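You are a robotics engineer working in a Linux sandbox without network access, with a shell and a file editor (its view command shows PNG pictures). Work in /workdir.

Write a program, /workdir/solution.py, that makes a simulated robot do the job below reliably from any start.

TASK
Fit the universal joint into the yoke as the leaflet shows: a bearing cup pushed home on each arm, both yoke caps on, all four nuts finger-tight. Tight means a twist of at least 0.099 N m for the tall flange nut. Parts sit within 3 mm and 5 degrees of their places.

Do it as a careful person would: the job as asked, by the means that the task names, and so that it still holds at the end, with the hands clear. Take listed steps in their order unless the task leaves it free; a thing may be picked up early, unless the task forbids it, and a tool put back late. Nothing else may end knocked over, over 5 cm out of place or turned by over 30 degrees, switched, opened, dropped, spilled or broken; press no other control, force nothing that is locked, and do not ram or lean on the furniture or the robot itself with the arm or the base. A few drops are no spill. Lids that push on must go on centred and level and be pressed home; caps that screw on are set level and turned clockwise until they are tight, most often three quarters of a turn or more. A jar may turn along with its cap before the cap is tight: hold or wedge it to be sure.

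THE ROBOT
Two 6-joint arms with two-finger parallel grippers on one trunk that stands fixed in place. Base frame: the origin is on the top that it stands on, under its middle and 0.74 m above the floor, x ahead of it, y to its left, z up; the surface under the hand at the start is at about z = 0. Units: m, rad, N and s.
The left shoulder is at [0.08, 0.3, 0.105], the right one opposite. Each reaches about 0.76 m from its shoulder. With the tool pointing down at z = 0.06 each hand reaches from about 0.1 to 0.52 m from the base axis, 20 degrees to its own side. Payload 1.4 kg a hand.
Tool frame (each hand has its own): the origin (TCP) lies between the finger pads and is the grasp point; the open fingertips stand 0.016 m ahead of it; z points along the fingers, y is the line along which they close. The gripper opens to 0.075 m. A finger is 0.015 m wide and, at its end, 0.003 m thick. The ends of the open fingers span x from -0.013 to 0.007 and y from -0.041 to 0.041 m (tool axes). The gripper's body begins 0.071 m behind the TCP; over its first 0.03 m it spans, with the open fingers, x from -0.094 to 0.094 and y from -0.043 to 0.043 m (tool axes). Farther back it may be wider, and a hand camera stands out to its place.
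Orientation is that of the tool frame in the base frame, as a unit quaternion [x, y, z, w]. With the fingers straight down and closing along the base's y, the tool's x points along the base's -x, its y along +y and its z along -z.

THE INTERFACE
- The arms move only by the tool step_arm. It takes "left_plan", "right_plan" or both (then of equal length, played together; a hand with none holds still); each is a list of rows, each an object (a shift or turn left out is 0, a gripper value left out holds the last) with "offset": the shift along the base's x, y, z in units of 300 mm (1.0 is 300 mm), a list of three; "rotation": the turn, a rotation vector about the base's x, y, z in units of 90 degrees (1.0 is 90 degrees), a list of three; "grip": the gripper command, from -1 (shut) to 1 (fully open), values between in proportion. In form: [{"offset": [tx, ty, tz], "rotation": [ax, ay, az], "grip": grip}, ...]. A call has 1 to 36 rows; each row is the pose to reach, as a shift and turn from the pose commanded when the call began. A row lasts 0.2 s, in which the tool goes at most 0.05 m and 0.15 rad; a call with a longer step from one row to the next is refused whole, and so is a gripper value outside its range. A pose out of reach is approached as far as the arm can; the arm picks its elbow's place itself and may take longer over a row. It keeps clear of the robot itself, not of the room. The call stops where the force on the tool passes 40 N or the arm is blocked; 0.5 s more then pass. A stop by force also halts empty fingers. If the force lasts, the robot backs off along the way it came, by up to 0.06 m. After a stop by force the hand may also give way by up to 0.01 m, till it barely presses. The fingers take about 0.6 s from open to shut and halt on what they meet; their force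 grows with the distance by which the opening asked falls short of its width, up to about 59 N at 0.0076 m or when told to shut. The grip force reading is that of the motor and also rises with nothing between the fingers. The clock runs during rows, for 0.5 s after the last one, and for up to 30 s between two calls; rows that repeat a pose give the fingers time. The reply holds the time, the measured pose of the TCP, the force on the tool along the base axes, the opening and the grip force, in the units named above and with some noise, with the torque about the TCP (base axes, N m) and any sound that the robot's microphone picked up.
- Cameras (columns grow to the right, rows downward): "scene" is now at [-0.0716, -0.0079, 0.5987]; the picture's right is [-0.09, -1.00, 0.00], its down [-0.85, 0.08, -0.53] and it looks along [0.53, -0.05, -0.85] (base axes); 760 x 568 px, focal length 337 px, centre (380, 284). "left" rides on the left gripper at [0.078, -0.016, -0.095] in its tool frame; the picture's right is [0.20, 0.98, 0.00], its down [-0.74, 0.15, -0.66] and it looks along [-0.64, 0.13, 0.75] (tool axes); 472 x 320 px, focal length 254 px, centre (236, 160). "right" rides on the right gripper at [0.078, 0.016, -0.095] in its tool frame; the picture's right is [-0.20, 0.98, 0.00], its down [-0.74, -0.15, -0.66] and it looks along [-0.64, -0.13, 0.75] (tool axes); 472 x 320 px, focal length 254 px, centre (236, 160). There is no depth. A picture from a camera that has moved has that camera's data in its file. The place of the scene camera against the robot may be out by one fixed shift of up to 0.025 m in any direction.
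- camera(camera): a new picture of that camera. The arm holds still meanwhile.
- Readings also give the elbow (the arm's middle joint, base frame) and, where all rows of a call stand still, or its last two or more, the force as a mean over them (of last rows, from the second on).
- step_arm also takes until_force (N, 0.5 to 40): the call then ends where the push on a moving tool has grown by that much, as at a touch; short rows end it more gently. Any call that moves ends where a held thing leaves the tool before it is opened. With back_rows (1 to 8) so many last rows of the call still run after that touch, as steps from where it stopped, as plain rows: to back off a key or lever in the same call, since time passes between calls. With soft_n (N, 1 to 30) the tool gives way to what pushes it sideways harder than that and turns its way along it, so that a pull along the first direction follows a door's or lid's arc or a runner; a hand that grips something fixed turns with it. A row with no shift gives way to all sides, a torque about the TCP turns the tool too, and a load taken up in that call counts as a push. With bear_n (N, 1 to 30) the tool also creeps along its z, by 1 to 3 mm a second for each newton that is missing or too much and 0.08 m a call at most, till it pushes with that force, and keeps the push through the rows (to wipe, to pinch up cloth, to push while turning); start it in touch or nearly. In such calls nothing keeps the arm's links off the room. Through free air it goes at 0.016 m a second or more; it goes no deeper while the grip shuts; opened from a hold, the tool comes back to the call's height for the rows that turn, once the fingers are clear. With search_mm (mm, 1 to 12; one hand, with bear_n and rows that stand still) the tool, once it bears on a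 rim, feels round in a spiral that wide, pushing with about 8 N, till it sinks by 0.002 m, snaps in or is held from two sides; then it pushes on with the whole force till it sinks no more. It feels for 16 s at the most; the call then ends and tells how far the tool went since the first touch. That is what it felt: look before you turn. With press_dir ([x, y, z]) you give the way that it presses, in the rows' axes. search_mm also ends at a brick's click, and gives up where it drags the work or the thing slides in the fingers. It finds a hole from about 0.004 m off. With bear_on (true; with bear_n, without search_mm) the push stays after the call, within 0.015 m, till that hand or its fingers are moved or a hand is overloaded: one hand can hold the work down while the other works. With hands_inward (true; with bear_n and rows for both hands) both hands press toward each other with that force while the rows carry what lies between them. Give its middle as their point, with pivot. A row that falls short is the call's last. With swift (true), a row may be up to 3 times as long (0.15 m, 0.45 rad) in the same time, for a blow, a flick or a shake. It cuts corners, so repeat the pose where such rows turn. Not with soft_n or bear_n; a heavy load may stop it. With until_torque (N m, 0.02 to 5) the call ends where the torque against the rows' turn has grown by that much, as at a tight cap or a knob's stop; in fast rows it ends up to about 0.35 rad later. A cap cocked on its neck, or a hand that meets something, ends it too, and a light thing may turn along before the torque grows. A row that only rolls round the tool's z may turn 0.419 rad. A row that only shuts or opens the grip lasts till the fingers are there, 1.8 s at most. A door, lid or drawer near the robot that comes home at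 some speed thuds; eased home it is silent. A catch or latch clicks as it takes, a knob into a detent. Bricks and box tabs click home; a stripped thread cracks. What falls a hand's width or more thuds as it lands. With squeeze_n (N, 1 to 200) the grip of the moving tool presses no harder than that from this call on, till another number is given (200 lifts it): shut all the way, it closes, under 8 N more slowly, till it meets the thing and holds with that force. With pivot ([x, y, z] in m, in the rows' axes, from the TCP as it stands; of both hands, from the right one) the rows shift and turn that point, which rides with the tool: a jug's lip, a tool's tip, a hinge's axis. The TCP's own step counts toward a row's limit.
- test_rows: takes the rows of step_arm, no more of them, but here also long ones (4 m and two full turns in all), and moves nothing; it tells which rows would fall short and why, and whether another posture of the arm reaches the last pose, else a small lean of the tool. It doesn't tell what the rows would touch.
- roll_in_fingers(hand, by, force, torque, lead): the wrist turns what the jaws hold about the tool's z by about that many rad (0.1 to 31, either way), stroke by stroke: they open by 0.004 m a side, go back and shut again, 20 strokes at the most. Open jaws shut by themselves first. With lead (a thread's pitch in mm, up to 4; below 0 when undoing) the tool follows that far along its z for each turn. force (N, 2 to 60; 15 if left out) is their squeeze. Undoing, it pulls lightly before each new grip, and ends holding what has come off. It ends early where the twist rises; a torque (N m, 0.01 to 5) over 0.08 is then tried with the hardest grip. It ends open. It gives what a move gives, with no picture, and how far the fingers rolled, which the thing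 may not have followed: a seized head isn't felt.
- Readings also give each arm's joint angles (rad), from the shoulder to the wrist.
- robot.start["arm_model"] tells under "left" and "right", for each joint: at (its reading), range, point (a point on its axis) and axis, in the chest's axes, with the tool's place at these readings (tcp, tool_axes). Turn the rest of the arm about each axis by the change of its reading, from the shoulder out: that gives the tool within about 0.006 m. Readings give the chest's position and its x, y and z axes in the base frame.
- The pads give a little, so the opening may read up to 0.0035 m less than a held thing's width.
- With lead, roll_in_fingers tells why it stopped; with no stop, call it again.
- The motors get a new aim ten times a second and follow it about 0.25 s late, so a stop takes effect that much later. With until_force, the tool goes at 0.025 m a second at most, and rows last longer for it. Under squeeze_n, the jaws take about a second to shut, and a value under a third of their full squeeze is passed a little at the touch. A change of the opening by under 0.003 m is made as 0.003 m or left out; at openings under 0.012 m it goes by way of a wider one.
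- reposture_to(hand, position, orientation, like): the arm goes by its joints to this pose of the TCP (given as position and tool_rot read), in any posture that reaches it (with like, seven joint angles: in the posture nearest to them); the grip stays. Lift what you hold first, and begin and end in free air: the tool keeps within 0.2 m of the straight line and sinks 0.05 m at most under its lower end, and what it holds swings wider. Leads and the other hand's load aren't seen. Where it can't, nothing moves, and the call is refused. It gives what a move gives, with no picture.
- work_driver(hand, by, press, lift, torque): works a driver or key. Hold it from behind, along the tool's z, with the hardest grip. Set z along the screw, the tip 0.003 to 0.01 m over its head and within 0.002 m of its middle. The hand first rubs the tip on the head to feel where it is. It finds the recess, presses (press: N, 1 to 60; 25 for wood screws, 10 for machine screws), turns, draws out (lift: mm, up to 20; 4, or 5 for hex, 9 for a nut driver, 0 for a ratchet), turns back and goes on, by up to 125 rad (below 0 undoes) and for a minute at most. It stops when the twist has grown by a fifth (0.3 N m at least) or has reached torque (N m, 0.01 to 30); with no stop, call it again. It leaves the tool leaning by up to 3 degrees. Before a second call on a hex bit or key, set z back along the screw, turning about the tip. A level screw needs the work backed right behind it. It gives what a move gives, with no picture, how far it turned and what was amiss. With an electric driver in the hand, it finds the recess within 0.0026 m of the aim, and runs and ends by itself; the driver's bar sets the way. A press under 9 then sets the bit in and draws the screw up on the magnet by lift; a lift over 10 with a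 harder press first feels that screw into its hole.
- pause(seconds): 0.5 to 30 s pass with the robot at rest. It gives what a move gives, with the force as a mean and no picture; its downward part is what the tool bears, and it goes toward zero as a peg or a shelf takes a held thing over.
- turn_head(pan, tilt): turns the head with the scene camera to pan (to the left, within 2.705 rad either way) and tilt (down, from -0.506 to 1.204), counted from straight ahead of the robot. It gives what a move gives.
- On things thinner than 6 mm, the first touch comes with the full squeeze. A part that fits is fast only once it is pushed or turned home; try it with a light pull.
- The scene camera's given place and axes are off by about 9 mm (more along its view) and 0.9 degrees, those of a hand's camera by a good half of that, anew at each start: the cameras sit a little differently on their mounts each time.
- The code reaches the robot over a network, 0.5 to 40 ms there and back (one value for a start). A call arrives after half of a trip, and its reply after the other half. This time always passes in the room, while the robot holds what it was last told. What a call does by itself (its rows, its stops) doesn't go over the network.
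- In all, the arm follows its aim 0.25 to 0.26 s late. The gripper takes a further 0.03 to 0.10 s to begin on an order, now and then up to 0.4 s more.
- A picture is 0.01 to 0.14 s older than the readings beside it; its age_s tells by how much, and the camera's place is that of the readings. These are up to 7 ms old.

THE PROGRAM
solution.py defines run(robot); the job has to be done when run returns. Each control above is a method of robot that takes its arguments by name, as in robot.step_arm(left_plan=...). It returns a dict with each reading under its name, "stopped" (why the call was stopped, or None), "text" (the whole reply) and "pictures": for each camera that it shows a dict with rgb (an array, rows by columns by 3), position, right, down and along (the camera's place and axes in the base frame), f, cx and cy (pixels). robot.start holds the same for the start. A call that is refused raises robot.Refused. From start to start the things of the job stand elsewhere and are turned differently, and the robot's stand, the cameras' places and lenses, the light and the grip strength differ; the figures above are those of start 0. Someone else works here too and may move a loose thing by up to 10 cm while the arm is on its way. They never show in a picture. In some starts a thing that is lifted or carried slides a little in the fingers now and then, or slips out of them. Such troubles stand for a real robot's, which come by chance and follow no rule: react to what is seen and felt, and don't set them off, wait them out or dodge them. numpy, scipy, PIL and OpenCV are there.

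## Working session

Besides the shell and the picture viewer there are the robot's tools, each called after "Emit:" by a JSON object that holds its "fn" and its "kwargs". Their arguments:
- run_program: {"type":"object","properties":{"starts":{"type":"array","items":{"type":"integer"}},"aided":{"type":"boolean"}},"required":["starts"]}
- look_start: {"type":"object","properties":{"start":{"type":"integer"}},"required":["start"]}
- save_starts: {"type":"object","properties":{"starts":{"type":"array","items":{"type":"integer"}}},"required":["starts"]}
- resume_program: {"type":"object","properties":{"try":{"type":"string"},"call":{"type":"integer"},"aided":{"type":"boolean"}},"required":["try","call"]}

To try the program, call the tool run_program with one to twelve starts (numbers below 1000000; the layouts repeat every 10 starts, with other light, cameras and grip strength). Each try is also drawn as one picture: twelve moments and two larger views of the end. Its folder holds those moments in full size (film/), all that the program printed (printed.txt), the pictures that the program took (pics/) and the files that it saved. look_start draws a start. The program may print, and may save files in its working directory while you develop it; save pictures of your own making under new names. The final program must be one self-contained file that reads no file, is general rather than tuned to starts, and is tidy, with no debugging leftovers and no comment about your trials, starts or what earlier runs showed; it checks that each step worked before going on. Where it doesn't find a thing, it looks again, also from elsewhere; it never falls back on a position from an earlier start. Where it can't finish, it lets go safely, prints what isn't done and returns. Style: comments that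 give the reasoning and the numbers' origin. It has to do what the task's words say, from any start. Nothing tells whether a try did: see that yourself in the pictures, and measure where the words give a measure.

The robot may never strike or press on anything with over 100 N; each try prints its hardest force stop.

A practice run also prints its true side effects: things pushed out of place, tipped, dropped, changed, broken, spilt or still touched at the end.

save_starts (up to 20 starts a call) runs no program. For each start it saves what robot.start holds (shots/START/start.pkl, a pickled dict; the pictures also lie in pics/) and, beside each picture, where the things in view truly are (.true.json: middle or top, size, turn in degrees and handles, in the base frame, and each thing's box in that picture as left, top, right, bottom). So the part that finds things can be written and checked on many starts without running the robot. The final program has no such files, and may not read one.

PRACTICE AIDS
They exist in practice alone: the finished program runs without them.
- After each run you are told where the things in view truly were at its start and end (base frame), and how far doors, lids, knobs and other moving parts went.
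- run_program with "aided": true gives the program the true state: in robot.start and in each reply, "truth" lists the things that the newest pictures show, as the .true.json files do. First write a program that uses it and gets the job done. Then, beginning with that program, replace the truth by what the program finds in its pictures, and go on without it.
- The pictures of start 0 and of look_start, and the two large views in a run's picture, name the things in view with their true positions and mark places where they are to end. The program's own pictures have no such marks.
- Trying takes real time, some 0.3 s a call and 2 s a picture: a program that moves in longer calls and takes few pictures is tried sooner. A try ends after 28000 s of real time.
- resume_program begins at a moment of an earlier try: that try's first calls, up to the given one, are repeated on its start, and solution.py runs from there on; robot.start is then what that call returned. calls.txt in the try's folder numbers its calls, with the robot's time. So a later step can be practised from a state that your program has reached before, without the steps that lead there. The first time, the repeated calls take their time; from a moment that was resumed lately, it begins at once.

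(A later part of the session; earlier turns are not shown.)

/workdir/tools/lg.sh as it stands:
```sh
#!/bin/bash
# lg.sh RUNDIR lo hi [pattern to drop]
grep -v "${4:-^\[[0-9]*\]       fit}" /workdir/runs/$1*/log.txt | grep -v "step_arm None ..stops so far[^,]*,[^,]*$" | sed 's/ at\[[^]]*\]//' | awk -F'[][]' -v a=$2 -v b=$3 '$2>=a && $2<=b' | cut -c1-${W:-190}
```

Emit:
{"fn": "run_program", "kwargs": {"starts": [18,37,22,26], "aided": true}}

```text
start 18: the program ran to its end; ended at 1794 s after 1017 calls; force stops 0; side effects: none; picture: runs/043_start18/film.png
truly, at the start (base frame, m): new joint spider middle [0.407, -0.025, 0.012], turned 99.0 degrees; bearing cup middle [0.316, -0.234, 0.022], turned -90.0 degrees; bearing cup middle [0.315, -0.29, 0.022], turned -90.0 degrees; bearing cup middle [0.315, -0.346, 0.022], turned -90.0 degrees; bearing cup middle [0.314, -0.402, 0.022], turned -90.0 degrees; yoke cap middle [0.418, 0.123, 0.01], turned -116.0 degrees; yoke cap middle [0.398, 0.244, 0.01], turned 141.0 degrees; tall flange nut middle [0.129, -0.229, 0.007], turned 18.0 degrees; tall flange nut middle [0.114, -0.043, 0.007], turned 134.0 degrees; tall flange nut middle [0.411, -0.178, 0.007], turned 34.0 degrees; tall flange nut middle [0.183, -0.073, 0.007], turned -54.0 degrees; joint parts board middle [0.283, -0.319, 0.008], turned -90.0 degrees; scrap tray middle [0.275, -0.51, 0.015], turned -90.0 degrees; universal joint leaflet middle [0.618, -0.109, 0.133], turned -97.0 degrees; brown float middle [0.325, -0.64, 0.01], turned -90.0 degrees; new float middle [0.235, -0.64, 0.01], turned -90.0 degrees
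truly, at the end (base frame, m): new joint spider middle [0.276, -0.046, 0.066], turned 90.0 degrees; bearing cup middle [0.275, -0.013, 0.066], turned 180.0 degrees; bearing cup middle [0.275, -0.079, 0.066], turned 0.0 degrees; bearing cup middle [0.308, -0.046, 0.066], turned 90.0 degrees; bearing cup middle [0.243, -0.046, 0.066], turned -90.0 degrees; yoke cap middle [0.275, -0.078, 0.076], turned 180.0 degrees; yoke cap middle [0.276, -0.013, 0.076], turned -180.0 degrees; tall flange nut middle [0.252, -0.012, 0.092], turned 165.0 degrees; tall flange nut middle [0.252, -0.078, 0.092], turned 27.0 degrees; tall flange nut middle [0.298, -0.012, 0.092], turned -17.0 degrees; tall flange nut middle [0.298, -0.078, 0.092], turned -134.0 degrees; joint parts board middle [0.283, -0.318, 0.008], turned -90.0 degrees; scrap tray middle [0.275, -0.51, 0.015], turned -90.0 degrees; brown float middle [0.325, -0.64, 0.01], turned -90.0 degrees; universal joint leaflet middle [0.618, -0.109, 0.133], turned -97.0 degrees; new float middle [0.235, -0.64, 0.01], turned -90.0 degrees
Working on the second cap: the cap has slipped out of the fingers.
Working on the third nut: the nut is no longer where it was.
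The joint is fitted and the nuts are tight.

start 37: the program ran to its end; ended at 2030 s after 1111 calls; force stops 0; side effects: none; picture: runs/043_start37/film.png
truly, at the start (base frame, m): new joint spider middle [0.194, 0.236, 0.012], turned -70.0 degrees; bearing cup middle [0.224, -0.232, 0.022], turned -95.0 degrees; bearing cup middle [0.219, -0.288, 0.022], turned -95.0 degrees; bearing cup middle [0.215, -0.344, 0.022], turned -95.0 degrees; yoke cap middle [0.34, 0.368, 0.01], turned 77.0 degrees; yoke cap middle [0.427, 0.235, 0.01], turned -127.0 degrees; tall flange nut middle [0.303, -0.163, 0.007], turned -79.0 degrees; tall flange nut middle [0.096, 0.001, 0.007], turned -111.0 degrees; tall flange nut middle [0.281, -0.237, 0.007], turned 125.0 degrees; tall flange nut middle [0.158, -0.233, 0.015], turned 87.0 degrees; universal joint leaflet middle [0.58, -0.128, 0.133], turned -99.0 degrees; joint parts board middle [0.185, -0.314, 0.008], turned -95.0 degrees; scrap tray middle [0.275, -0.51, 0.015], turned -90.0 degrees; brown float middle [0.325, -0.64, 0.01], turned -90.0 degrees; new float middle [0.235, -0.64, 0.01], turned -90.0 degrees
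truly, at the end (base frame, m): new joint spider middle [0.275, -0.045, 0.066], turned 180.0 degrees; bearing cup middle [0.243, -0.045, 0.066], turned -90.0 degrees; bearing cup middle [0.275, -0.079, 0.066], turned 0.0 degrees; bearing cup middle [0.308, -0.046, 0.066], turned 90.0 degrees; bearing cup middle [0.275, -0.013, 0.066], turned 180.0 degrees; yoke cap middle [0.276, -0.012, 0.076], turned 1.0 degrees; yoke cap middle [0.275, -0.077, 0.076], turned 180.0 degrees; tall flange nut middle [0.298, -0.078, 0.092], turned -77.0 degrees; tall flange nut middle [0.252, -0.012, 0.092], turned 164.0 degrees; tall flange nut middle [0.252, -0.078, 0.092], turned 101.0 degrees; tall flange nut middle [0.298, -0.012, 0.092], turned 64.0 degrees; scrap tray middle [0.275, -0.51, 0.015], turned -90.0 degrees; universal joint leaflet middle [0.58, -0.128, 0.133], turned -99.0 degrees; joint parts board middle [0.185, -0.313, 0.008], turned -95.0 degrees; new float middle [0.235, -0.64, 0.01], turned -90.0 degrees
Working on the spider: the fingers did not close on the spider as they should.
Working on the spider: the spider has slipped out of the fingers.
Working on the spider: the fingers did not close on the spider as they should.
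Working on the spider: the fingers did not close on the spider as they should.
Working on the spider: the fingers did not close on the spider as they should.
Working on the spider: the fingers did not close on the spider as they should.
Working on the cup of the first saddle: the cup has slipped out of the fingers.
The joint is fitted and the nuts are tight.

start 22: the program ran to its end; ended at 2125 s after 1191 calls; force stops 0; side effects: none; picture: runs/043_start22/film.png
truly, at the start (base frame, m): new joint spider middle [0.154, 0.006, 0.012], turned -22.0 degrees; bearing cup middle [0.225, -0.27, 0.022], turned -94.0 degrees; bearing cup middle [0.221, -0.326, 0.022], turned -94.0 degrees; bearing cup middle [0.217, -0.382, 0.022], turned -94.0 degrees; yoke cap middle [0.359, 0.048, 0.01], turned 4.0 degrees; yoke cap middle [0.148, 0.163, 0.01], turned -8.0 degrees; tall flange nut middle [0.327, -0.086, 0.017], turned 103.0 degrees; tall flange nut middle [0.28, -0.38, 0.007], turned 33.0 degrees; tall flange nut middle [0.363, -0.105, 0.007], turned -75.0 degrees; tall flange nut middle [0.259, -0.197, 0.007], turned -156.0 degrees; joint parts board middle [0.187, -0.352, 0.008], turned -94.0 degrees; universal joint leaflet middle [0.571, -0.068, 0.133], turned -98.0 degrees; scrap tray middle [0.275, -0.56, 0.015], turned -90.0 degrees; brown float middle [0.325, -0.69, 0.01], turned -90.0 degrees; new float middle [0.235, -0.69, 0.01], turned -90.0 degrees
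truly, at the end (base frame, m): new joint spider middle [0.275, -0.096, 0.066], turned 0.0 degrees; bearing cup middle [0.308, -0.096, 0.066], turned 88.0 degrees; bearing cup middle [0.243, -0.096, 0.066], turned -90.0 degrees; bearing cup middle [0.275, -0.063, 0.066], turned -180.0 degrees; yoke cap middle [0.275, -0.128, 0.076], turned 0.0 degrees; yoke cap middle [0.274, -0.062, 0.076], turned -180.0 degrees; tall flange nut middle [0.298, -0.062, 0.092], turned 110.0 degrees; tall flange nut middle [0.252, -0.128, 0.092], turned 27.0 degrees; tall flange nut middle [0.298, -0.128, 0.092], turned -135.0 degrees; tall flange nut middle [0.252, -0.062, 0.092], turned 107.0 degrees; scrap tray middle [0.275, -0.56, 0.015], turned -90.0 degrees; joint parts board middle [0.187, -0.352, 0.008], turned -94.0 degrees; brown float middle [0.325, -0.69, 0.01], turned -90.0 degrees; new float middle [0.235, -0.69, 0.01], turned -90.0 degrees; universal joint leaflet middle [0.571, -0.068, 0.133], turned -98.0 degrees
Working on the spider: stopped in row 5 (left hand): the held thing left the tool; the commanded pose is now the measured one.
Working on the spider: the spider has slipped out of the fingers.
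Working on the cup of the second saddle: stopped in row 5 (right hand): the held thing left the tool; the commanded pose is now the measured one.
Working on the cup of the second saddle: the cup has slipped out of the fingers.
Working on the cup of the second saddle: the cup does not lie as it seemed to.
Working on the cup of the second saddle: stopped in row 26 (left hand): the held thing left the tool; the commanded pose is now the measured one.
Working on the cup of the second saddle: the cup has slipped out of the fingers.
Working on the fourth nut: the nut is no longer where it was.
Working on the fourth nut: the nut is no longer where it was.
The joint is fitted and the nuts are tight.

start 26: the program ran to its end; ended at 1602 s after 918 calls; force stops 0; side effects: none; picture: runs/043_start26/film.png
truly, at the start (base frame, m): new joint spider middle [0.347, -0.018, 0.012], turned 107.0 degrees; bearing cup middle [0.297, -0.362, 0.022], turned -88.0 degrees; bearing cup middle [0.299, -0.418, 0.022], turned -88.0 degrees; bearing cup middle [0.3, -0.474, 0.022], turned -88.0 degrees; bearing cup middle [0.302, -0.53, 0.022], turned -88.0 degrees; yoke cap middle [0.107, -0.103, 0.01], turned -131.0 degrees; yoke cap middle [0.072, 0.119, 0.01], turned -108.0 degrees; tall flange nut middle [-0.037, -0.474, 0.007], turned -43.0 degrees; tall flange nut middle [0.315, -0.289, 0.007], turned -118.0 degrees; tall flange nut middle [0.355, -0.232, 0.007], turned -160.0 degrees; tall flange nut middle [0.263, -0.353, 0.015], turned 134.0 degrees; scrap tray middle [0.225, -0.66, 0.015], turned -90.0 degrees; joint parts board middle [0.267, -0.447, 0.008], turned -88.0 degrees; new float middle [0.185, -0.79, 0.01], turned -90.0 degrees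; brown float middle [0.275, -0.79, 0.01], turned -90.0 degrees
truly, at the end (base frame, m): new joint spider middle [0.226, -0.195, 0.066], turned 90.0 degrees; bearing cup middle [0.225, -0.163, 0.066], turned -180.0 degrees; bearing cup middle [0.258, -0.195, 0.066], turned 90.0 degrees; bearing cup middle [0.225, -0.228, 0.066], turned 0.0 degrees; bearing cup middle [0.193, -0.195, 0.066], turned -90.0 degrees; yoke cap middle [0.225, -0.228, 0.076], turned 180.0 degrees; yoke cap middle [0.226, -0.162, 0.076], turned -180.0 degrees; tall flange nut middle [0.248, -0.162, 0.092], turned 42.0 degrees; tall flange nut middle [0.248, -0.228, 0.092], turned -139.0 degrees; tall flange nut middle [0.202, -0.162, 0.092], turned -137.0 degrees; tall flange nut middle [0.202, -0.228, 0.092], turned 162.0 degrees; scrap tray middle [0.225, -0.66, 0.015], turned -90.0 degrees; joint parts board middle [0.267, -0.447, 0.008], turned -88.0 degrees; new float middle [0.185, -0.79, 0.01], turned -90.0 degrees; brown float middle [0.275, -0.79, 0.01], turned -90.0 degrees; universal joint leaflet middle [0.563, -0.139, 0.133], turned -90.0 degrees
Working on the fourth nut: the nut is no longer where it was.
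The joint is fitted and the nuts are tight.
```

```bash
cd /workdir; W=200 tools/lg.sh 043_start37 0 175 | grep "PRINT\|  pick\|relocate\|open_to 0 \|watch\|put ->\|identify\|shove\|> put_down\|> insert" | cut -c1-200 | head -90
```

```text
[19]    identify  [184.1 228.0 8.0] 1.0000 -> spider[182.7 228.5 12.0 0.0 0.0 20.6] truth [5 -2 0] y-70.0 t0 (3.1s) 
[19]    pick spider[182.7 228.5 12.0 0.0 0.0 20.6] truth [5 -2 0] y-70.0 t0 -> Choice(3.1 left w=0.016 short=None grasp[28.1 0.0 10.8 0.0 170.0 0.0])
[22]    identify  [182.7 228.5 12.0] -> spider[182.2 227.0 12.0 0.0 0.0 20.3] truth [6 -1 0] y-70.0 t0 (3.0s) 
[22]    relocate -> [182.2 227.0 11.1 -0.4 0.9 20.3] (0.2s) truth [6 -1 1] y-70.0 t0
[24]    relocate -> [182.1 226.8 11.2 -0.3 1.1 20.3] (0.3s) truth [6 -0 1] y-70.0 t0
[26]    relocate -> [182.0 227.0 11.4 0.0 1.1 20.6] (0.3s) truth [6 -1 1] y-70.0 t0
[28]    relocate -> [181.8 226.5 11.5 -0.0 1.1 20.2] (0.3s) truth [6 0 0] y-70.0 t0
[29]    open_to 0 ->  (0.0s) w=19.3 g=30.1 F=[0.1, -0.8, -0.7] M=[0.08, 0.05, 0.0]
[31] PRINT Working on the spider: the fingers did not close on the spider as they should.
[35]    identify  [220.7 -304.2 8.0] 1.0000 -> cup[215.3 -299.7 21.3 0.0 0.0 -4.7] truth [-2 2 1] y-95.0 t90 (3.0s) 
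[37]    identify  [233.2 -245.4 8.0] 0.9950 -> cup[219.9 -243.0 21.3 0.0 0.0 -4.0] truth [-2 1 1] y-95.0 t90 (3.0s) 
[41]    identify  [189.5 232.2 8.0] 0.9900 -> spider[182.8 226.6 12.0 0.0 0.0 19.3] truth [5 -0 0] y-71.0 t0 (3.1s) 
[41]    pick spider[182.8 226.6 12.0 0.0 0.0 19.3] truth [5 -0 0] y-71.0 t0 -> Choice(2.7 left w=0.016 short=None grasp[0.0 31.9 10.8 122.0 122.0 -10.7])
[44]    identify  [182.8 226.6 12.0] -> spider[182.5 225.9 12.0 0.0 0.0 19.5] truth [6 1 0] y-71.0 t0 (2.7s) 
[44]    relocate -> [182.5 225.9 11.1 0.5 0.5 19.5] (0.2s) truth [6 1 1] y-71.0 t0
[46]    relocate -> [182.3 226.5 11.6 0.8 0.5 19.8] (0.3s) truth [6 -0 0] y-71.0 t0
[48]    relocate -> [181.9 227.3 12.1 1.0 0.6 19.9] (0.3s) truth [6 -1 -0] y-71.0 t0
[50]    relocate -> [182.3 227.6 12.3 1.1 0.5 20.0] (0.3s) truth [6 -1 -0] y-71.0 t0
[51]    open_to 0 ->  (0.0s) w=16.0 g=28.7 F=[-1.8, 1.3, 1.1] M=[-0.06, -0.03, -0.05]
[52]    open_to 0 ->  (0.0s) w=15.4 g=58.9 F=[-1.4, 1.1, 1.7] M=[-0.09, -0.07, -0.04]
[54] PRINT Working on the spider: the spider has slipped out of the fingers.
[58]    identify  [188.0 216.0 8.0] 1.0000 -> spider[175.3 233.1 12.0 0.0 0.0 24.1] truth [6 0 0] y-66.0 t0 (2.9s) 
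[58]    pick spider[175.3 233.1 12.0 0.0 0.0 24.1] truth [6 0 0] y-66.0 t0 -> Choice(2.7 left w=0.016 short=None grasp[-31.9 0.0 10.8 0.0 170.0 0.0])
[61]    identify  [175.3 233.1 12.0] -> spider[174.9 233.2 12.0 0.0 0.0 24.0] truth [6 0 0] y-66.0 t0 (2.7s) 
[61]    relocate -> [174.9 233.2 11.9 0.1 0.6 23.9] (0.2s) truth [6 0 0] y-66.0 t0
[63]    relocate -> [174.4 233.6 12.2 0.4 0.9 24.7] (0.3s) truth [7 -0 -0] y-66.0 t0
[65]    relocate -> [174.5 232.9 12.1 0.6 1.0 24.5] (0.3s) truth [7 1 -0] y-66.0 t0
[66]    open_to 0 ->  (0.0s) w=18.8 g=29.2 F=[-0.2, 1.5, 3.8] M=[-0.03, -0.02, -0.06]
[68] PRINT Working on the spider: the fingers did not close on the spider as they should.
[72]    identify  [181.4 237.0 8.0] 1.0000 -> spider[174.9 233.8 12.0 0.0 0.0 24.7] truth [6 -0 0] y-66.0 t0 (2.9s) 
[72]    pick spider[174.9 233.8 12.0 0.0 0.0 24.7] truth [6 -0 0] y-66.0 t0 -> Choice(2.9 left w=0.016 short=None grasp[35.5 0.0 9.5 -0.0 -150.0 -0.0])
[75]    identify  [174.9 233.8 12.0] -> spider[173.0 233.0 12.0 0.0 0.0 24.9] truth [8 0 0] y-66.0 t0 (2.8s) 
[75]    relocate -> [173.0 233.0 13.1 -0.1 0.1 24.9] (0.3s) truth [8 0 -1] y-66.0 t0
[77]    relocate -> [173.4 233.1 13.4 -0.1 0.2 25.0] (0.4s) truth [8 0 -1] y-66.0 t0
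[79]    relocate -> [173.1 233.2 13.3 0.0 0.2 25.0] (0.3s) truth [8 0 -1] y-66.0 t0
[80]    open_to 0 ->  (0.0s) w=19.3 g=29.7 F=[2.5, -0.1, 0.3] M=[0.05, 0.1, 0.0]
[82] PRINT Working on the spider: the fingers did not close on the spider as they should.
[86]    identify  [416.9 230.8 8.0] 1.0000 -> cap[415.0 227.6 9.5 0.0 0.0 53.6] truth [6 -2 1] y-127.0 t0 (3.0s) 
[88]    identify  [179.2 234.2 8.0] 0.9950 -> spider[173.0 232.8 12.0 0.0 0.0 25.0] truth [8 1 0] y-66.0 t0 (3.0s) 
[88]    pick spider[173.0 232.8 12.0 0.0 0.0 25.0] truth [8 1 0] y-66.0 t0 -> Choice(2.9 left w=0.016 short=None grasp[-0.0 -33.8 10.3 -116.4 -116.4 -20.5])
[91]    identify  [173.0 232.8 12.0] -> spider[174.8 234.8 12.0 0.0 0.0 24.5] truth [6 -1 0] y-66.0 t0 (2.8s) 
[91]    relocate -> [174.8 234.8 12.3 0.7 0.3 24.5] (0.3s) truth [6 -1 -0] y-66.0 t0
[93]    relocate -> [175.0 234.8 12.8 1.0 0.7 24.6] (0.3s) truth [6 -1 -1] y-66.0 t0
[95]    relocate -> [175.2 235.1 13.1 1.2 0.7 24.9] (0.3s) truth [6 -2 -1] y-66.0 t0
[96]    open_to 0 ->  (0.0s) w=19.3 g=26.5 F=[1.1, -1.2, 0.2] M=[0.02, 0.02, 0.03]
[98] PRINT Working on the spider: the fingers did not close on the spider as they should.
[102]    identify  [176.7 231.5 8.0] 1.0000 -> spider[174.3 233.7 12.0 0.0 0.0 25.6] truth [7 -0 0] y-65.0 t0 (3.1s) 
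[102]    pick spider[174.3 233.7 12.0 0.0 0.0 25.6] truth [7 -0 0] y-65.0 t0 -> Choice(3.4 left w=0.016 short=None grasp[24.5 0.0 9.5 0.0 150.0 0.0])
[105]    identify  [174.3 233.7 12.0] -> spider[175.2 233.9 12.0 0.0 0.0 25.1] truth [6 -0 0] y-65.0 t0 (2.9s) 
[105]    relocate -> [175.2 233.9 11.5 0.2 0.8 25.1] (0.2s) truth [6 -0 1] y-65.0 t0
[107]    relocate -> [175.4 234.1 12.0 0.4 1.0 25.5] (0.3s) truth [6 -1 -0] y-65.0 t0
[109]    relocate -> [174.6 233.2 11.9 0.8 1.0 25.7] (0.3s) truth [6 0 0] y-65.0 t0
[110]    open_to 0 ->  (0.0s) w=19.3 g=29.8 F=[0.3, 0.3, 0.4] M=[-0.1, -0.05, 0.0]
[112] PRINT Working on the spider: the fingers did not close on the spider as they should.
[130]    identify  [186.3 257.1 8.0] 1.0000 -> spider[180.8 236.6 12.0 0.0 0.0 25.4] truth [0 -3 0] y-65.0 t0 (3.0s) 
[130]    pick spider[180.8 236.6 12.0 0.0 0.0 25.4] truth [0 -3 0] y-65.0 t0 -> Choice(3.5 right w=0.016 short=None grasp[-0.0 -38.4 7.1 -97.5 97.5 45.5])
[133]    identify  [180.8 236.6 12.0] ->  (3.8s) 
[133]    relocate -> [181.8 236.3 17.7 0.4 -0.3 25.5] (0.2s) truth [-1 -3 -6] y-65.0 t0
[135]    relocate -> [181.9 235.7 17.7 0.9 -0.6 25.1] (0.3s) truth [-1 -2 -6] y-65.0 t0
[137]    relocate -> [183.0 234.7 17.8 0.8 -0.6 24.7] (0.3s) truth [-2 -1 -6] y-65.0 t0
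[139]    relocate -> [184.3 234.3 17.9 0.9 -0.5 24.4] (0.3s) truth [-3 -1 -6] y-65.0 t0
[141]    relocate -> [184.3 235.1 18.6 0.8 -0.5 24.2] (0.3s) truth [-3 -2 -7] y-65.0 t0
[143]    relocate -> [183.4 235.2 18.6 0.9 -0.6 24.4] (0.3s) truth [-2 -2 -7] y-65.0 t0
[144]    open_to 0 ->  (0.0s) w=15.7 g=29.3 F=[1.4, 3.8, 0.0] M=[-0.06, 0.06, -0.03]
[145]    open_to 0 ->  (0.0s) w=15.4 g=59.1 F=[-0.6, 0.5, 0.3] M=[-0.02, 0.01, -0.03]
[147]    watch ->  (0.7s) UNTIED held[-0.5 -0.0 0.8 0.4 -0.1 -0.4] off seat[-283.0 -82.4 -24.7] truth [-3 -0 -8] y-67.0 t3
[147]    put -> Choice(0.2 right w=None short=0.0  place[0.0 0.0 0.0 0.0 0.0 0.0]) (0.0s) 
[147] > insert Choice(0.2 right w=None short=0.0  place[0.0 0.0 0.0 0.0 0.0 0.0]) t=307.4 real=313
[149]    watch ->  (0.3s) held[-1.4 0.1 2.5 0.2 0.4 0.0] off seat[-8.2 -3.7 25.5] truth [-0 -0 1] y-178.0 t1
[151]    watch ->  (0.3s) held[-1.3 0.1 2.3 0.2 0.2 0.2] off seat[-0.9 -2.1 18.8] truth [0 0 0] y-179.0 t1
[153]    watch ->  (0.3s) held[-1.0 0.0 1.7 0.2 0.1 0.1] off seat[-0.6 -0.9 17.8] truth [1 0 0] y-180.0 t0
[155]    watch ->  (0.3s) held[-1.0 0.0 1.8 0.1 0.3 0.0] off seat[0.5 1.6 16.5] truth [0 1 -1] y-180.0 t1
[157]    watch ->  (0.3s) held[-0.9 -0.0 1.7 0.1 0.3 0.1] off seat[1.2 1.3 16.1] truth [1 0 -0] y-180.0 t1
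[159]    watch ->  (0.8s) held[-0.7 -0.0 1.6 0.0 0.1 0.1] off seat[0.2 0.5 16.2] truth [0 0 -0] y-180.0 t1
[161]    watch ->  (0.3s) held[-0.4 -0.1 1.4 0.0 0.5 0.1] off seat[0.6 -1.2 8.6] truth [1 1 -1] y-179.0 t1
[163]    watch ->  (0.7s) held[-0.1 -0.1 1.5 0.1 1.1 0.3] off seat[0.6 -0.2 1.4] truth [1 1 -0] y-180.0 t0
[165]    watch ->  (0.7s) held[0.4 -0.0 1.3 0.1 1.4 0.3] off seat[-0.1 -1.0 -0.1] truth [2 -0 0] y-179.0 t1
```

```bash
cd /workdir && for r in 043_start22 043_start18 043_start37 043_start26; do echo == $r; grep "PRINT\|> achieve" runs/$r/log.txt | cut -c1-130; done
```

```text
== 043_start22
[5] > achieve the spider t=8.4 real=11
[32] PRINT Working on the spider: stopped in row 5 (left hand): the held thing left the tool; the commanded pose is now the measur
[33] PRINT Working on the spider: the spider has slipped out of the fingers.
[88] > achieve the cup of the first saddle t=168.7 real=193
[170] > achieve the cup of the second saddle t=317.6 real=359
[207] PRINT Working on the cup of the second saddle: stopped in row 5 (right hand): the held thing left the tool; the commanded po
[208] PRINT Working on the cup of the second saddle: the cup has slipped out of the fingers.
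[220] PRINT Working on the cup of the second saddle: the cup does not lie as it seemed to.
[264] PRINT Working on the cup of the second saddle: stopped in row 26 (left hand): the held thing left the tool; the commanded po
[265] PRINT Working on the cup of the second saddle: the cup has slipped out of the fingers.
[363] > achieve the cup of the first free arm t=661.8 real=713
[427] > achieve the cup of the second free arm t=775.2 real=831
[489] > achieve the cup of the first saddle t=889.0 real=941
[491] > achieve the cup of the second saddle t=892.1 real=944
[493] > achieve the cup of the first free arm t=894.4 real=947
[495] > achieve the first cap t=896.7 real=949
[532] > achieve the second cap t=955.5 real=1013
[585] > achieve the first nut t=1057.7 real=1126
[713] > achieve the second nut t=1273.2 real=1311
[869] > achieve the third nut t=1522.2 real=1526
[1002] > achieve the fourth nut t=1738.5 real=1713
[1040] PRINT Working on the fourth nut: the nut is no longer where it was.
[1050] PRINT Working on the fourth nut: the nut is no longer where it was.
[1185] > achieve the cup of the first free arm t=2111.3 real=2053
[1188] > achieve the cup of the second free arm t=2115.0 real=2057
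[1191] PRINT The joint is fitted and the nuts are tight.
== 043_start18
[5] > achieve the spider t=8.0 real=12
[49] > achieve the cup of the first saddle t=90.2 real=102
[132] > achieve the cup of the second saddle t=246.4 real=272
[195] > achieve the cup of the first free arm t=365.6 real=407
[264] > achieve the cup of the second free arm t=493.4 real=539
[322] > achieve the cup of the first saddle t=610.4 real=664
[324] > achieve the cup of the second saddle t=612.6 real=667
[326] > achieve the cup of the first free arm t=615.1 real=669
[328] > achieve the first cap t=617.5 real=672
[363] > achieve the second cap t=676.3 real=744
[385] PRINT Working on the second cap: the cap has slipped out of the fingers.
[432] > achieve the first nut t=779.4 real=846
[558] > achieve the second nut t=992.8 real=1025
[731] > achieve the third nut t=1283.7 real=1294
[739] PRINT Working on the third nut: the nut is no longer where it was.
[877] > achieve the fourth nut t=1539.1 real=1516
[1011] > achieve the cup of the first free arm t=1782.0 real=1727
[1014] > achieve the cup of the second free arm t=1785.4 real=1731
[1017] PRINT The joint is fitted and the nuts are tight.
== 043_start37
[5] > achieve the spider t=8.5 real=12
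[31] PRINT Working on the spider: the fingers did not close on the spider as they should.
[54] PRINT Working on the spider: the spider has slipped out of the fingers.
[68] PRINT Working on the spider: the fingers did not close on the spider as they should.
[82] PRINT Working on the spider: the fingers did not close on the spider as they should.
[98] PRINT Working on the spider: the fingers did not close on the spider as they should.
[112] PRINT Working on the spider: the fingers did not close on the spider as they should.
[182] > achieve the cup of the first saddle t=363.8 real=369
[195] PRINT Working on the cup of the first saddle: the cup has slipped out of the fingers.
[272] > achieve the cup of the second saddle t=530.9 real=534
[346] > achieve the cup of the first free arm t=672.3 real=681
[417] > achieve the cup of the second free arm t=809.4 real=821
[485] > achieve the cup of the first saddle t=938.9 real=948
[487] > achieve the cup of the second saddle t=942.0 real=951
[489] > achieve the cup of the first free arm t=944.4 real=954
[491] > achieve the first cap t=946.7 real=956
[537] > achieve the second cap t=1042.8 real=1056
[600] > achieve the first nut t=1140.3 real=1169
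[724] > achieve the second nut t=1357.4 real=1358
[851] > achieve the third nut t=1569.3 real=1537
[976] > achieve the fourth nut t=1786.2 real=1725
[1104] > achieve the cup of the first free arm t=2012.4 real=1935
[1107] > achieve the cup of the second free arm t=2016.0 real=1939
[1111] PRINT The joint is fitted and the nuts are tight.
== 043_start26
[5] > achieve the spider t=8.1 real=11
[57] > achieve the cup of the first saddle t=97.8 real=105
[148] > achieve the cup of the second saddle t=272.0 real=295
[214] > achieve the cup of the first free arm t=387.7 real=423
[290] > achieve the cup of the second free arm t=543.2 real=593
[339] > achieve the cup of the first saddle t=629.7 real=683
[341] > achieve the cup of the second saddle t=631.9 real=685
[343] > achieve the cup of the first free arm t=635.6 real=689
[345] > achieve the first cap t=637.8 real=692
[382] > achieve the second cap t=694.3 real=752
[416] > achieve the first nut t=755.2 real=810
[541] > achieve the second nut t=954.9 real=978
[655] > achieve the third nut t=1148.0 real=1142
[776] > achieve the fourth nut t=1355.1 real=1328
[779] PRINT Working on the fourth nut: the nut is no longer where it was.
[912] > achieve the cup of the first free arm t=1588.0 real=1527
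[915] > achieve the cup of the second free arm t=1592.2 real=1531
[918] PRINT The joint is fitted and the nuts are tight.
```

```bash
cd /workdir && W=210 tools/lg.sh 043_start22 18 34 | grep -v "locate merit\|confirm" | cut -c1-210; echo ...; W=210 tools/lg.sh 043_start22 170 268 | grep  "PRINT\|  pick\|open_to 0 \|watch\|put ->\|identify\|shove\|> put_down\|> insert\|step_arm" | cut -c1-210
```

```text
[18]    travel ->  (0.1s) left miss[-1.2 -3.6 1.5 -0.2 -0.8 -0.2] q=[-80 12 105 62 -1 80] w=75.0 g=0.1 F=[0.4, 4.0, -0.1] M=[-0.03, -0.02, -0.01]
[19]    identify  [149.9 -0.9 8.0] 1.0000 -> spider[150.5 1.1 12.0 0.0 0.0 68.5] truth [5 4 0] y-22.0 t0 (3.9s) 
[19] < inspect 
[19]    find spider [275.9 -96.2 0.0] -> spider[150.5 1.1 12.0 0.0 0.0 68.5] truth [5 4 0] y-22.0 t0 (10.6s) 
[19]    pick spider[150.5 1.1 12.0 0.0 0.0 68.5] truth [5 4 0] y-22.0 t0 -> Choice(0.9 left w=0.034 short=None grasp[4.1 4.1 19.6 144.5 59.8 -52.6])
[20]    open_to 0.0480 ->  (0.0s) w=48.0 g=0.0 F=[-0.6, 3.2, -1.3] M=[-0.03, -0.03, -0.01]
[21]    travel ->  (0.2s) left miss[-1.3 1.8 -1.1 -0.2 0.0 -0.5] q=[-70 -16 139 17 -2 -3] w=48.0 g=0.0 F=[1.2, -2.8, 1.6] M=[0.04, 0.02, -0.06]
[22]    identify  [150.5 1.1 12.0] -> spider[152.4 3.0 12.0 0.0 0.0 68.8] truth [3 2 0] y-22.0 t0 (3.0s) 
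[22]    relocate -> [152.4 3.0 12.7 -0.1 0.1 68.8] (0.3s) truth [3 2 -1] y-22.0 t0
[23]    glide ->  (0.0s) miss[1.3 -0.2 2.0 0.0 -0.1 0.2] w=48.0 g=0.1 F=[-0.6, -0.8, 2.4] M=[0.07, 0.03, -0.03]
[24]    relocate -> [152.4 2.2 13.0 0.0 0.4 69.0] (0.2s) truth [3 3 -1] y-22.0 t0
[25]    glide ->  (0.0s) miss[1.1 -0.3 0.0 0.0 0.1 0.1] w=48.0 g=0.1 F=[-0.1, -0.4, 2.3] M=[0.02, 0.0, 0.0]
[26]    relocate -> [152.5 1.2 12.9 0.1 0.5 68.7] (0.2s) truth [3 4 -1] y-22.0 t0
[27]    open_to 0 ->  (0.0s) w=33.4 g=26.2 F=[-0.3, 4.1, 0.9] M=[-0.06, -0.04, -0.02]
[28]    open_to 0 ->  (0.0s) w=33.0 g=43.3 F=[0.8, -2.9, 1.0] M=[0.13, 0.06, 0.03]
[29]    glide ->  (0.0s) miss[-1.6 7.5 -7.9 2.0 0.8 0.3] w=33.0 g=43.2 F=[-1.0, -1.0, -6.3] M=[-0.04, -0.01, 0.05]
[29] > put t=66.5 real=72
[30]    watch ->  (0.2s) held[-0.1 0.2 -0.7 0.0 -0.2 0.3] off seat[-110.8 -123.2 -27.5] truth [5 2 -0] y-22.0 t2
[30]    put -> Choice(0.3 left w=None short=0.0  place[0.0 0.0 0.0 0.0 0.0 180.0]) (0.0s) 
[30] > insert Choice(0.3 left w=None short=0.0  place[0.0 0.0 0.0 0.0 0.0 180.0]) t=66.5 real=72
[31]     step_arm stopped in row 5 (left hand): the held thing left the tool; the commanded pose is now the measured one ['stopped in row 5 (left hand): the held thing left the tool; the commanded pose is now t
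[32] PRINT Working on the spider: stopped in row 5 (left hand): the held thing left the tool; the commanded pose is now the measured one.
[32] > put t=71.5 real=78
[33] PRINT Working on the spider: the spider has slipped out of the fingers.
[33] > pick t=71.5 real=79
[33] > inspect [319.1 -96.3 8.0] spider 1.0000 t=71.5 real=79
[33] > visit [319.1 -96.3 8.0] t=71.5 real=79
[34]    open_to 0.0750 ->  (0.0s) w=75.0 g=0.0 F=[0.2, -3.2, 3.0] M=[0.01, -0.04, -0.07]
...
[170]    pick cup[226.4 -329.3 21.3 0.0 0.0 -4.3] truth [-4 2 1] y-94.0 t90 -> Choice(5.7 right w=0.027 short=None grasp[1.7 0.0 13.0 -0.0 -170.0 -0.0])
[173]    identify  [226.4 -329.3 21.3] -> cup[222.2 -329.5 21.3 0.0 0.0 -2.6] truth [1 2 1] y-94.0 t90 (3.2s) 
[180]    open_to 0 ->  (0.0s) w=26.2 g=26.5 F=[0.0, -0.8, 0.1] M=[-0.01, 0.04, 0.04]
[181]    open_to 0 ->  (0.0s) w=26.0 g=43.3 F=[0.5, 0.0, 0.2] M=[0.0, 0.05, 0.03]
[183]    watch ->  (0.1s) UNTIED held[-0.0 -0.1 -0.2 0.0 0.2 -0.1] off seat[263.9 -57.6 -13.3] truth [-0 1 1] y-93.0 t90
[183]    put -> Choice(4.6 right w=None short=None  place[316.0 -280.0 13.5 -0.0 -0.0 -90.0]) (0.3s) 
[183] > put_down Choice(4.6 right w=None short=None  place[316.0 -280.0 13.5 -0.0 -0.0 -90.0]) t=340.1 real=386
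[185]    watch ->  (0.1s) UNTIED held[-0.1 -0.1 0.2 0.0 0.3 -0.1] off seat[221.7 32.6 -17.5] truth [0 1 2] y179.0 t91
[190]    pick cup[316.4 -278.6 13.5 -0.0 -0.0 -90.5] truth [3 -1 1] y178.0 t90 -> Choice(1.9 right w=0.027 short=None grasp[-5.8 0.0 13.0 179.3 -0.0 -15.7])
[193]    identify  [316.4 -278.6 13.5] -> cup[323.4 -276.8 13.3 0.0 0.0 -89.0] truth [-4 -2 1] y178.0 t90 (2.7s) 
[202]    open_to 0 ->  (0.0s) w=25.5 g=26.1 F=[2.2, 0.5, 0.4] M=[0.0, 0.05, -0.02]
[203]    open_to 0 ->  (0.0s) w=25.3 g=43.3 F=[0.6, 0.4, 0.7] M=[-0.01, 0.0, 0.0]
[205]    watch ->  (0.2s) held[-0.2 -0.3 0.6 -0.0 0.1 -0.2] off seat[214.0 45.8 -20.4] truth [-4 -3 2] y178.0 t90
[205]    put -> Choice(1.1 right w=None short=0.009000000000000001  place[0.0 0.0 0.0 0.0 0.0 0.0]) (0.0s) 
[205] > insert Choice(1.1 right w=None short=0.009000000000000001  place[0.0 0.0 0.0 0.0 0.0 0.0]) t=375.0 real=422
[206]     step_arm stopped in row 5 (right hand): the held thing left the tool; the commanded pose is now the measured one ['stopped in row 5 (right hand): the held thing left the tool; the commanded pose is no
[207] PRINT Working on the cup of the second saddle: stopped in row 5 (right hand): the held thing left the tool; the commanded pose is now the measured one.
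[208] PRINT Working on the cup of the second saddle: the cup has slipped out of the fingers.
[211]    identify  [363.7 -102.0 8.0] 1.0000 -> nut[363.9 -103.4 6.5 0.0 0.0 16.4] truth [1 -3 1] y-75.0 t0 (2.8s) 
[213]    identify  [139.4 -440.9 8.0] 0.9950 ->  (3.2s) 
[217]    identify  [323.5 -256.0 8.0] 0.9900 -> cup[318.8 -257.4 8.5 7.9 -89.8 7.9] truth [-1 0 0] y-158.0 t0 (2.7s) 
[217]    pick cup[318.8 -257.4 8.5 7.9 -89.8 7.9] truth [-1 0 0] y-158.0 t0 -> Choice(6.2 right w=0.027 short=None grasp[12.2 3.9 6.7 -15.8 -126.4 33.9])
[220]    identify  [318.8 -257.4 8.5] -> cup[317.6 -258.0 8.5 -3.1 90.0 3.1] truth [0 1 0] y-158.0 t0 (3.4s) 
[220] PRINT Working on the cup of the second saddle: the cup does not lie as it seemed to.
[220]    pick cup[317.6 -258.0 8.5 -3.1 90.0 3.1] truth [0 1 0] y-158.0 t0 -> Choice(5.8 right w=0.027 short=None grasp[-13.9 -3.8 -3.8 -42.0 47.3 -19.6])
[222]    identify  [317.6 -258.0 8.5] -> cup[319.9 -257.1 8.5 -4.7 89.9 4.7] truth [-2 -0 0] y-158.0 t0 (2.7s) 
[231]    open_to 0 ->  (0.0s) w=26.0 g=25.4 F=[3.2, -1.4, 0.7] M=[0.03, 0.03, 0.02]
[232]    open_to 0 ->  (0.0s) w=26.0 g=43.5 F=[-0.6, -1.1, 3.6] M=[-0.03, 0.1, -0.01]
[234]    watch ->  (0.3s) held[0.1 -0.2 0.3 0.3 0.1 -0.3] off seat[191.6 40.4 -25.2] truth [-4 -2 -0] y-158.0 t0
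[234]    put -> Choice(5.5 right w=None short=None  place[268.0 152.0 8.5 -11.8 89.4 11.8]) (0.9s) 
[234] > put_down Choice(5.5 right w=None short=None  place[268.0 152.0 8.5 -11.8 89.4 11.8]) t=441.2 real=496
[236]    watch ->  (0.1s) UNTIED held[0.2 -0.1 -0.0 0.4 -2.8 -0.3] off seat[-211.0 -3.9 -20.8] truth [3 1 2] y-157.0 t2
[241]    pick cup[268.2 153.0 8.5 -69.3 69.2 69.3] truth [5 1 0] y-157.0 t0 -> Choice(2.8 left w=0.027 short=None grasp[-17.2 -0.8 3.2 9.1 119.2 15.7])
[246]    identify  [268.2 153.0 8.5] -> cup[262.0 153.2 8.5 -3.1 90.0 3.1] truth [11 1 0] y-157.0 t0 (3.0s) 
[259]    open_to 0 ->  (0.0s) w=25.7 g=27.0 F=[2.2, -0.2, 0.2] M=[0.03, 0.0, -0.06]
[260]    open_to 0 ->  (0.0s) w=25.5 g=43.7 F=[3.3, -0.9, -0.5] M=[0.06, 0.04, -0.03]
[262]    watch ->  (0.5s) UNTIED held[-0.2 0.1 -0.4 0.1 -0.2 0.0] off seat[-218.0 -9.8 -24.6] truth [11 -0 0] y-157.0 t0
[262]    put -> Choice(1.2 left w=None short=0.009000000000000001  place[0.0 0.0 0.0 -15.0 0.0 0.0]) (0.0s) 
[262] > insert Choice(1.2 left w=None short=0.009000000000000001  place[0.0 0.0 0.0 -15.0 0.0 0.0]) t=486.8 real=538
[263]     step_arm stopped in row 26 (left hand): the held thing left the tool; the commanded pose is now the measured one ['stopped in row 26 (left hand): the held thing left the tool; the commanded pose is no
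[264] PRINT Working on the cup of the second saddle: stopped in row 26 (left hand): the held thing left the tool; the commanded pose is now the measured one.
[265] PRINT Working on the cup of the second saddle: the cup has slipped out of the fingers.
```

```bash
cd /workdir && W=190 tools/lg.sh 043_start22 1002 1075 | grep  "PRINT\|  pick\|relocate\|merit\|put ->\|identify\|shove\|find" | cut -c1-190; echo; W=190 tools/lg.sh 043_start18 731 760 | grep  "PRINT\|  pick\|relocate\|merit\|put ->\|identify\|shove\|find" | cut -c1-190; echo; W=190 tools/lg.sh 043_start26 776 795 | grep  "PRINT\|  pick\|relocate\|merit\|put ->\|identify\|shove\|find" | cut -c1-190
```

```text
[1005]    identify  [444.0 -168.0 8.0] 1.0000 ->  (1.3s) 
[1007]    identify  [460.0 -104.0 8.0] 0.9950 ->  (1.3s) 
[1011]    identify  [225.1 -342.3 8.0] 0.9900 ->  (1.4s) 
[1013]    identify  [444.0 -232.0 8.0] 0.9850 ->  (1.6s) 
[1015]    identify  [476.0 -8.0 8.0] 0.9800 ->  (2.0s) 
[1017]    identify  [92.0 -216.0 8.0] 0.9750 ->  (1.4s) 
[1021]    identify  [239.7 -449.9 8.0] 0.9700 ->  (1.5s) 
[1024]    identify  [44.0 -216.0 8.0] 0.9650 ->  (1.4s) 
[1026]    identify  [262.9 -120.0 8.0] 0.9600 ->  (0.3s) 
[1028]    identify  [492.0 104.0 8.0] 0.9550 ->  (1.4s) 
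[1033]    identify  [229.3 -347.1 8.0] 0.7500 ->  (1.5s) 
[1035]    identify  [130.0 -268.0 8.0] 0.9450 ->  (1.4s) 
[1037]    identify  [311.7 -94.1 8.0] 0.7400 -> nut[327.1 -86.2 16.5 0.0 0.0 15.9] truth [2 -1 1] y103.0 t0 (1.0s) 
[1037]    find nut [275.9 -96.2 0.0] -> nut[327.1 -86.2 16.5 0.0 0.0 15.9] truth [2 -1 1] y103.0 t0 (28.4s) 
[1037]    pick nut[327.1 -86.2 16.5 0.0 0.0 15.9] truth [2 -1 1] y103.0 t0 -> Choice(0.9 right w=0.013000000000000001 short=None grasp[5.6 0.0 13.3 -0.0 -170.0 -0.0])
[1040]    identify  [327.1 -86.2 16.5] ->  (0.9s) 
[1040]       locate merit 0.00
[1040] PRINT Working on the fourth nut: the nut is no longer where it was.
[1043]    identify  [329.4 -79.5 8.0] 0.8000 ->  (1.1s) 
[1046]    identify  [317.2 -81.5 8.0] 0.7950 -> nut[327.3 -86.2 16.5 0.0 0.0 18.7] truth [2 -1 1] y103.0 t0 (1.0s) 
[1046]    find nut [327.1 -86.2 0.0] -> nut[327.3 -86.2 16.5 0.0 0.0 18.7] truth [2 -1 1] y103.0 t0 (4.4s) 
[1046]    pick nut[327.3 -86.2 16.5 0.0 0.0 18.7] truth [2 -1 1] y103.0 t0 -> Choice(2.4 right w=0.013000000000000001 short=None grasp[5.6 0.0 13.3 -0.0 -170.0 -0.0])
[1050]    identify  [327.3 -86.2 16.5] ->  (0.8s) 
[1050]       locate merit 0.00
[1050] PRINT Working on the fourth nut: the nut is no longer where it was.
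[1054]    identify  [316.1 -90.7 8.0] 0.8000 -> nut[329.1 -87.1 16.5 0.0 0.0 14.3] truth [-0 -0 1] y103.0 t0 (1.6s) 
[1054]    find nut [327.3 -86.2 0.0] -> nut[329.1 -87.1 16.5 0.0 0.0 14.3] truth [-0 -0 1] y103.0 t0 (2.9s) 
[1054]    pick nut[329.1 -87.1 16.5 0.0 0.0 14.3] truth [-0 -0 1] y103.0 t0 -> Choice(3.1 left w=0.015 short=None grasp[0.9 0.5 14.5 41.5 -155.1 7.3])
[1058]    identify  [329.1 -87.1 16.5] -> nut[327.1 -86.6 16.5 0.0 0.0 15.9] truth [2 -1 1] y103.0 t0 (1.7s) 
[1058]       locate merit 1.31
[1058]    relocate -> [327.1 -86.6 17.6 -0.1 -0.0 11.0] (0.1s) truth [2 -1 -1] y103.0 t0
[1060]       locate merit 1.34
[1060]    relocate -> [327.5 -86.8 18.5 -0.1 -0.0 13.4] (0.1s) truth [1 -0 -1] y103.0 t0
[1062]       locate merit 1.11
[1062]    relocate -> [328.1 -87.1 18.5 -0.1 -0.0 13.4] (0.1s) truth [1 -0 -1] y103.0 t0
[1064]       locate merit 1.09
[1064]    relocate -> [328.6 -86.7 19.1 -0.0 -0.0 9.7] (0.1s) truth [0 -0 -2] y103.0 t0
[1066]       locate merit 1.24
[1066]    relocate -> [327.6 -86.4 19.0 0.0 -0.0 9.8] (0.1s) truth [1 -1 -2] y103.0 t0
[1068]       locate merit 1.16
[1068]    relocate -> [328.3 -86.4 19.0 0.0 -0.0 14.4] (0.1s) truth [1 -1 -2] y103.0 t0
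[1071]    put -> Choice(0.4 left w=None short=0.0  place[0.0 0.0 0.0 0.0 0.0 120.0]) (0.0s) 

[734]    identify  [396.5 -173.9 8.0] 0.8000 -> nut[396.7 -174.3 6.5 0.0 0.0 3.4] truth [3 5 0] y34.0 t0 (1.2s) 
[734]    find nut [263.6 -36.6 0.0] -> nut[396.7 -174.3 6.5 0.0 0.0 3.4] truth [3 5 0] y34.0 t0 (2.1s) 
[734]    pick nut[396.7 -174.3 6.5 0.0 0.0 3.4] truth [3 5 0] y34.0 t0 -> Choice(0.7 right w=0.013000000000000001 short=None grasp[1.3 0.0 14.5 0.0 170.0 0.0])
[737]    identify  [396.7 -174.3 6.5] -> nut[395.8 -174.9 6.5 0.0 0.0 3.0] truth [4 5 0] y34.0 t0 (1.4s) 
[737]       locate merit 1.52
[737]    relocate -> [395.8 -174.9 6.2 -0.0 -0.2 2.8] (0.1s) truth [4 5 1] y34.0 t0
[739]       locate merit 0.02
[739] PRINT Working on the third nut: the nut is no longer where it was.
[743]    identify  [100.5 -31.1 8.0] 0.8000 -> nut[100.4 -33.3 6.5 0.0 0.0 42.1] truth [2 -1 0] y134.0 t0 (1.3s) 
[743]    find nut [395.8 -174.9 0.0] -> nut[100.4 -33.3 6.5 0.0 0.0 42.1] truth [2 -1 0] y134.0 t0 (2.8s) 
[743]    pick nut[100.4 -33.3 6.5 0.0 0.0 42.1] truth [2 -1 0] y134.0 t0 -> Choice(0.7 right w=0.013000000000000001 short=None grasp[0.6 1.1 14.5 -85.6 148.2 7.5])
[746]    identify  [100.4 -33.3 6.5] -> nut[102.7 -32.5 6.5 0.0 0.0 43.7] truth [-0 -2 0] y134.0 t0 (1.3s) 
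[746]       locate merit 1.41
[746]    relocate -> [102.7 -32.5 6.8 0.1 -0.0 44.3] (0.1s) truth [-0 -2 0] y134.0 t0
[748]       locate merit 1.41
[748]    relocate -> [102.8 -32.9 6.5 0.2 -0.0 42.4] (0.1s) truth [-0 -2 1] y134.0 t0
[750]       locate merit 1.38
[750]    relocate -> [102.5 -33.0 6.8 0.3 -0.0 41.8] (0.1s) truth [0 -2 0] y134.0 t0
[753]    put -> Choice(0.3 right w=None short=0.0  place[0.0 0.0 0.0 0.0 0.0 60.0]) (0.0s) 

[776]    find nut [217.2 -180.1 0.0] -> nut[-45.1 -465.9 6.5 0.0 0.0 46.7] truth [-2 5 0] y-43.0 t0 (0.0s) 
[776]    pick nut[-45.1 -465.9 6.5 0.0 0.0 46.7] truth [-2 5 0] y-43.0 t0 -> Choice(0.7 right w=0.013000000000000001 short=None grasp[-0.6 -1.1 14.5 151.1 87.3 -13.2])
[779]    identify  [-45.1 -465.9 6.5] ->  (1.3s) 
[779]       locate merit 0.09
[779] PRINT Working on the fourth nut: the nut is no longer where it was.
[782]    identify  [-20.0 -408.0 8.0] 1.0000 ->  (1.4s) 
[784]    identify  [-46.9 -557.8 8.0] 0.7950 -> nut[-49.0 -555.3 6.5 0.0 0.0 45.5] truth [-4 8 0] y-42.0 t0 (1.5s) 
[784]    find nut [-45.1 -465.9 0.0] -> nut[-49.0 -555.3 6.5 0.0 0.0 45.5] truth [-4 8 0] y-42.0 t0 (3.8s) 
[784]    pick nut[-49.0 -555.3 6.5 0.0 0.0 45.5] truth [-4 8 0] y-42.0 t0 -> Choice(0.7 right w=0.013000000000000001 short=None grasp[-0.6 -1.1 14.5 151.1 87.3 -13.2])
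[787]    identify  [-49.0 -555.3 6.5] -> nut[-47.9 -553.7 6.5 0.0 0.0 50.3] truth [-5 7 0] y-42.0 t0 (1.4s) 
[787]       locate merit 1.45
[787]    relocate -> [-47.9 -553.8 8.4 0.0 0.5 48.7] (0.1s) truth [-5 7 -1] y-42.0 t0
[789]       locate merit 1.43
[789]    relocate -> [-47.4 -553.4 8.8 0.0 0.9 48.9] (0.2s) truth [-5 6 -2] y-42.0 t0
[791]       locate merit 1.42
[791]    relocate -> [-47.1 -553.2 9.3 0.0 1.2 49.9] (0.2s) truth [-6 6 -2] y-42.0 t0
[793]       locate merit 1.38
[793]    relocate -> [-47.4 -553.2 9.7 0.0 1.4 50.7] (0.3s) truth [-5 6 -3] y-42.0 t0
[795]       locate merit 1.41
[795]    relocate -> [-47.3 -553.3 9.6 0.0 1.6 49.2] (0.3s) truth [-5 6 -3] y-42.0 t0
```

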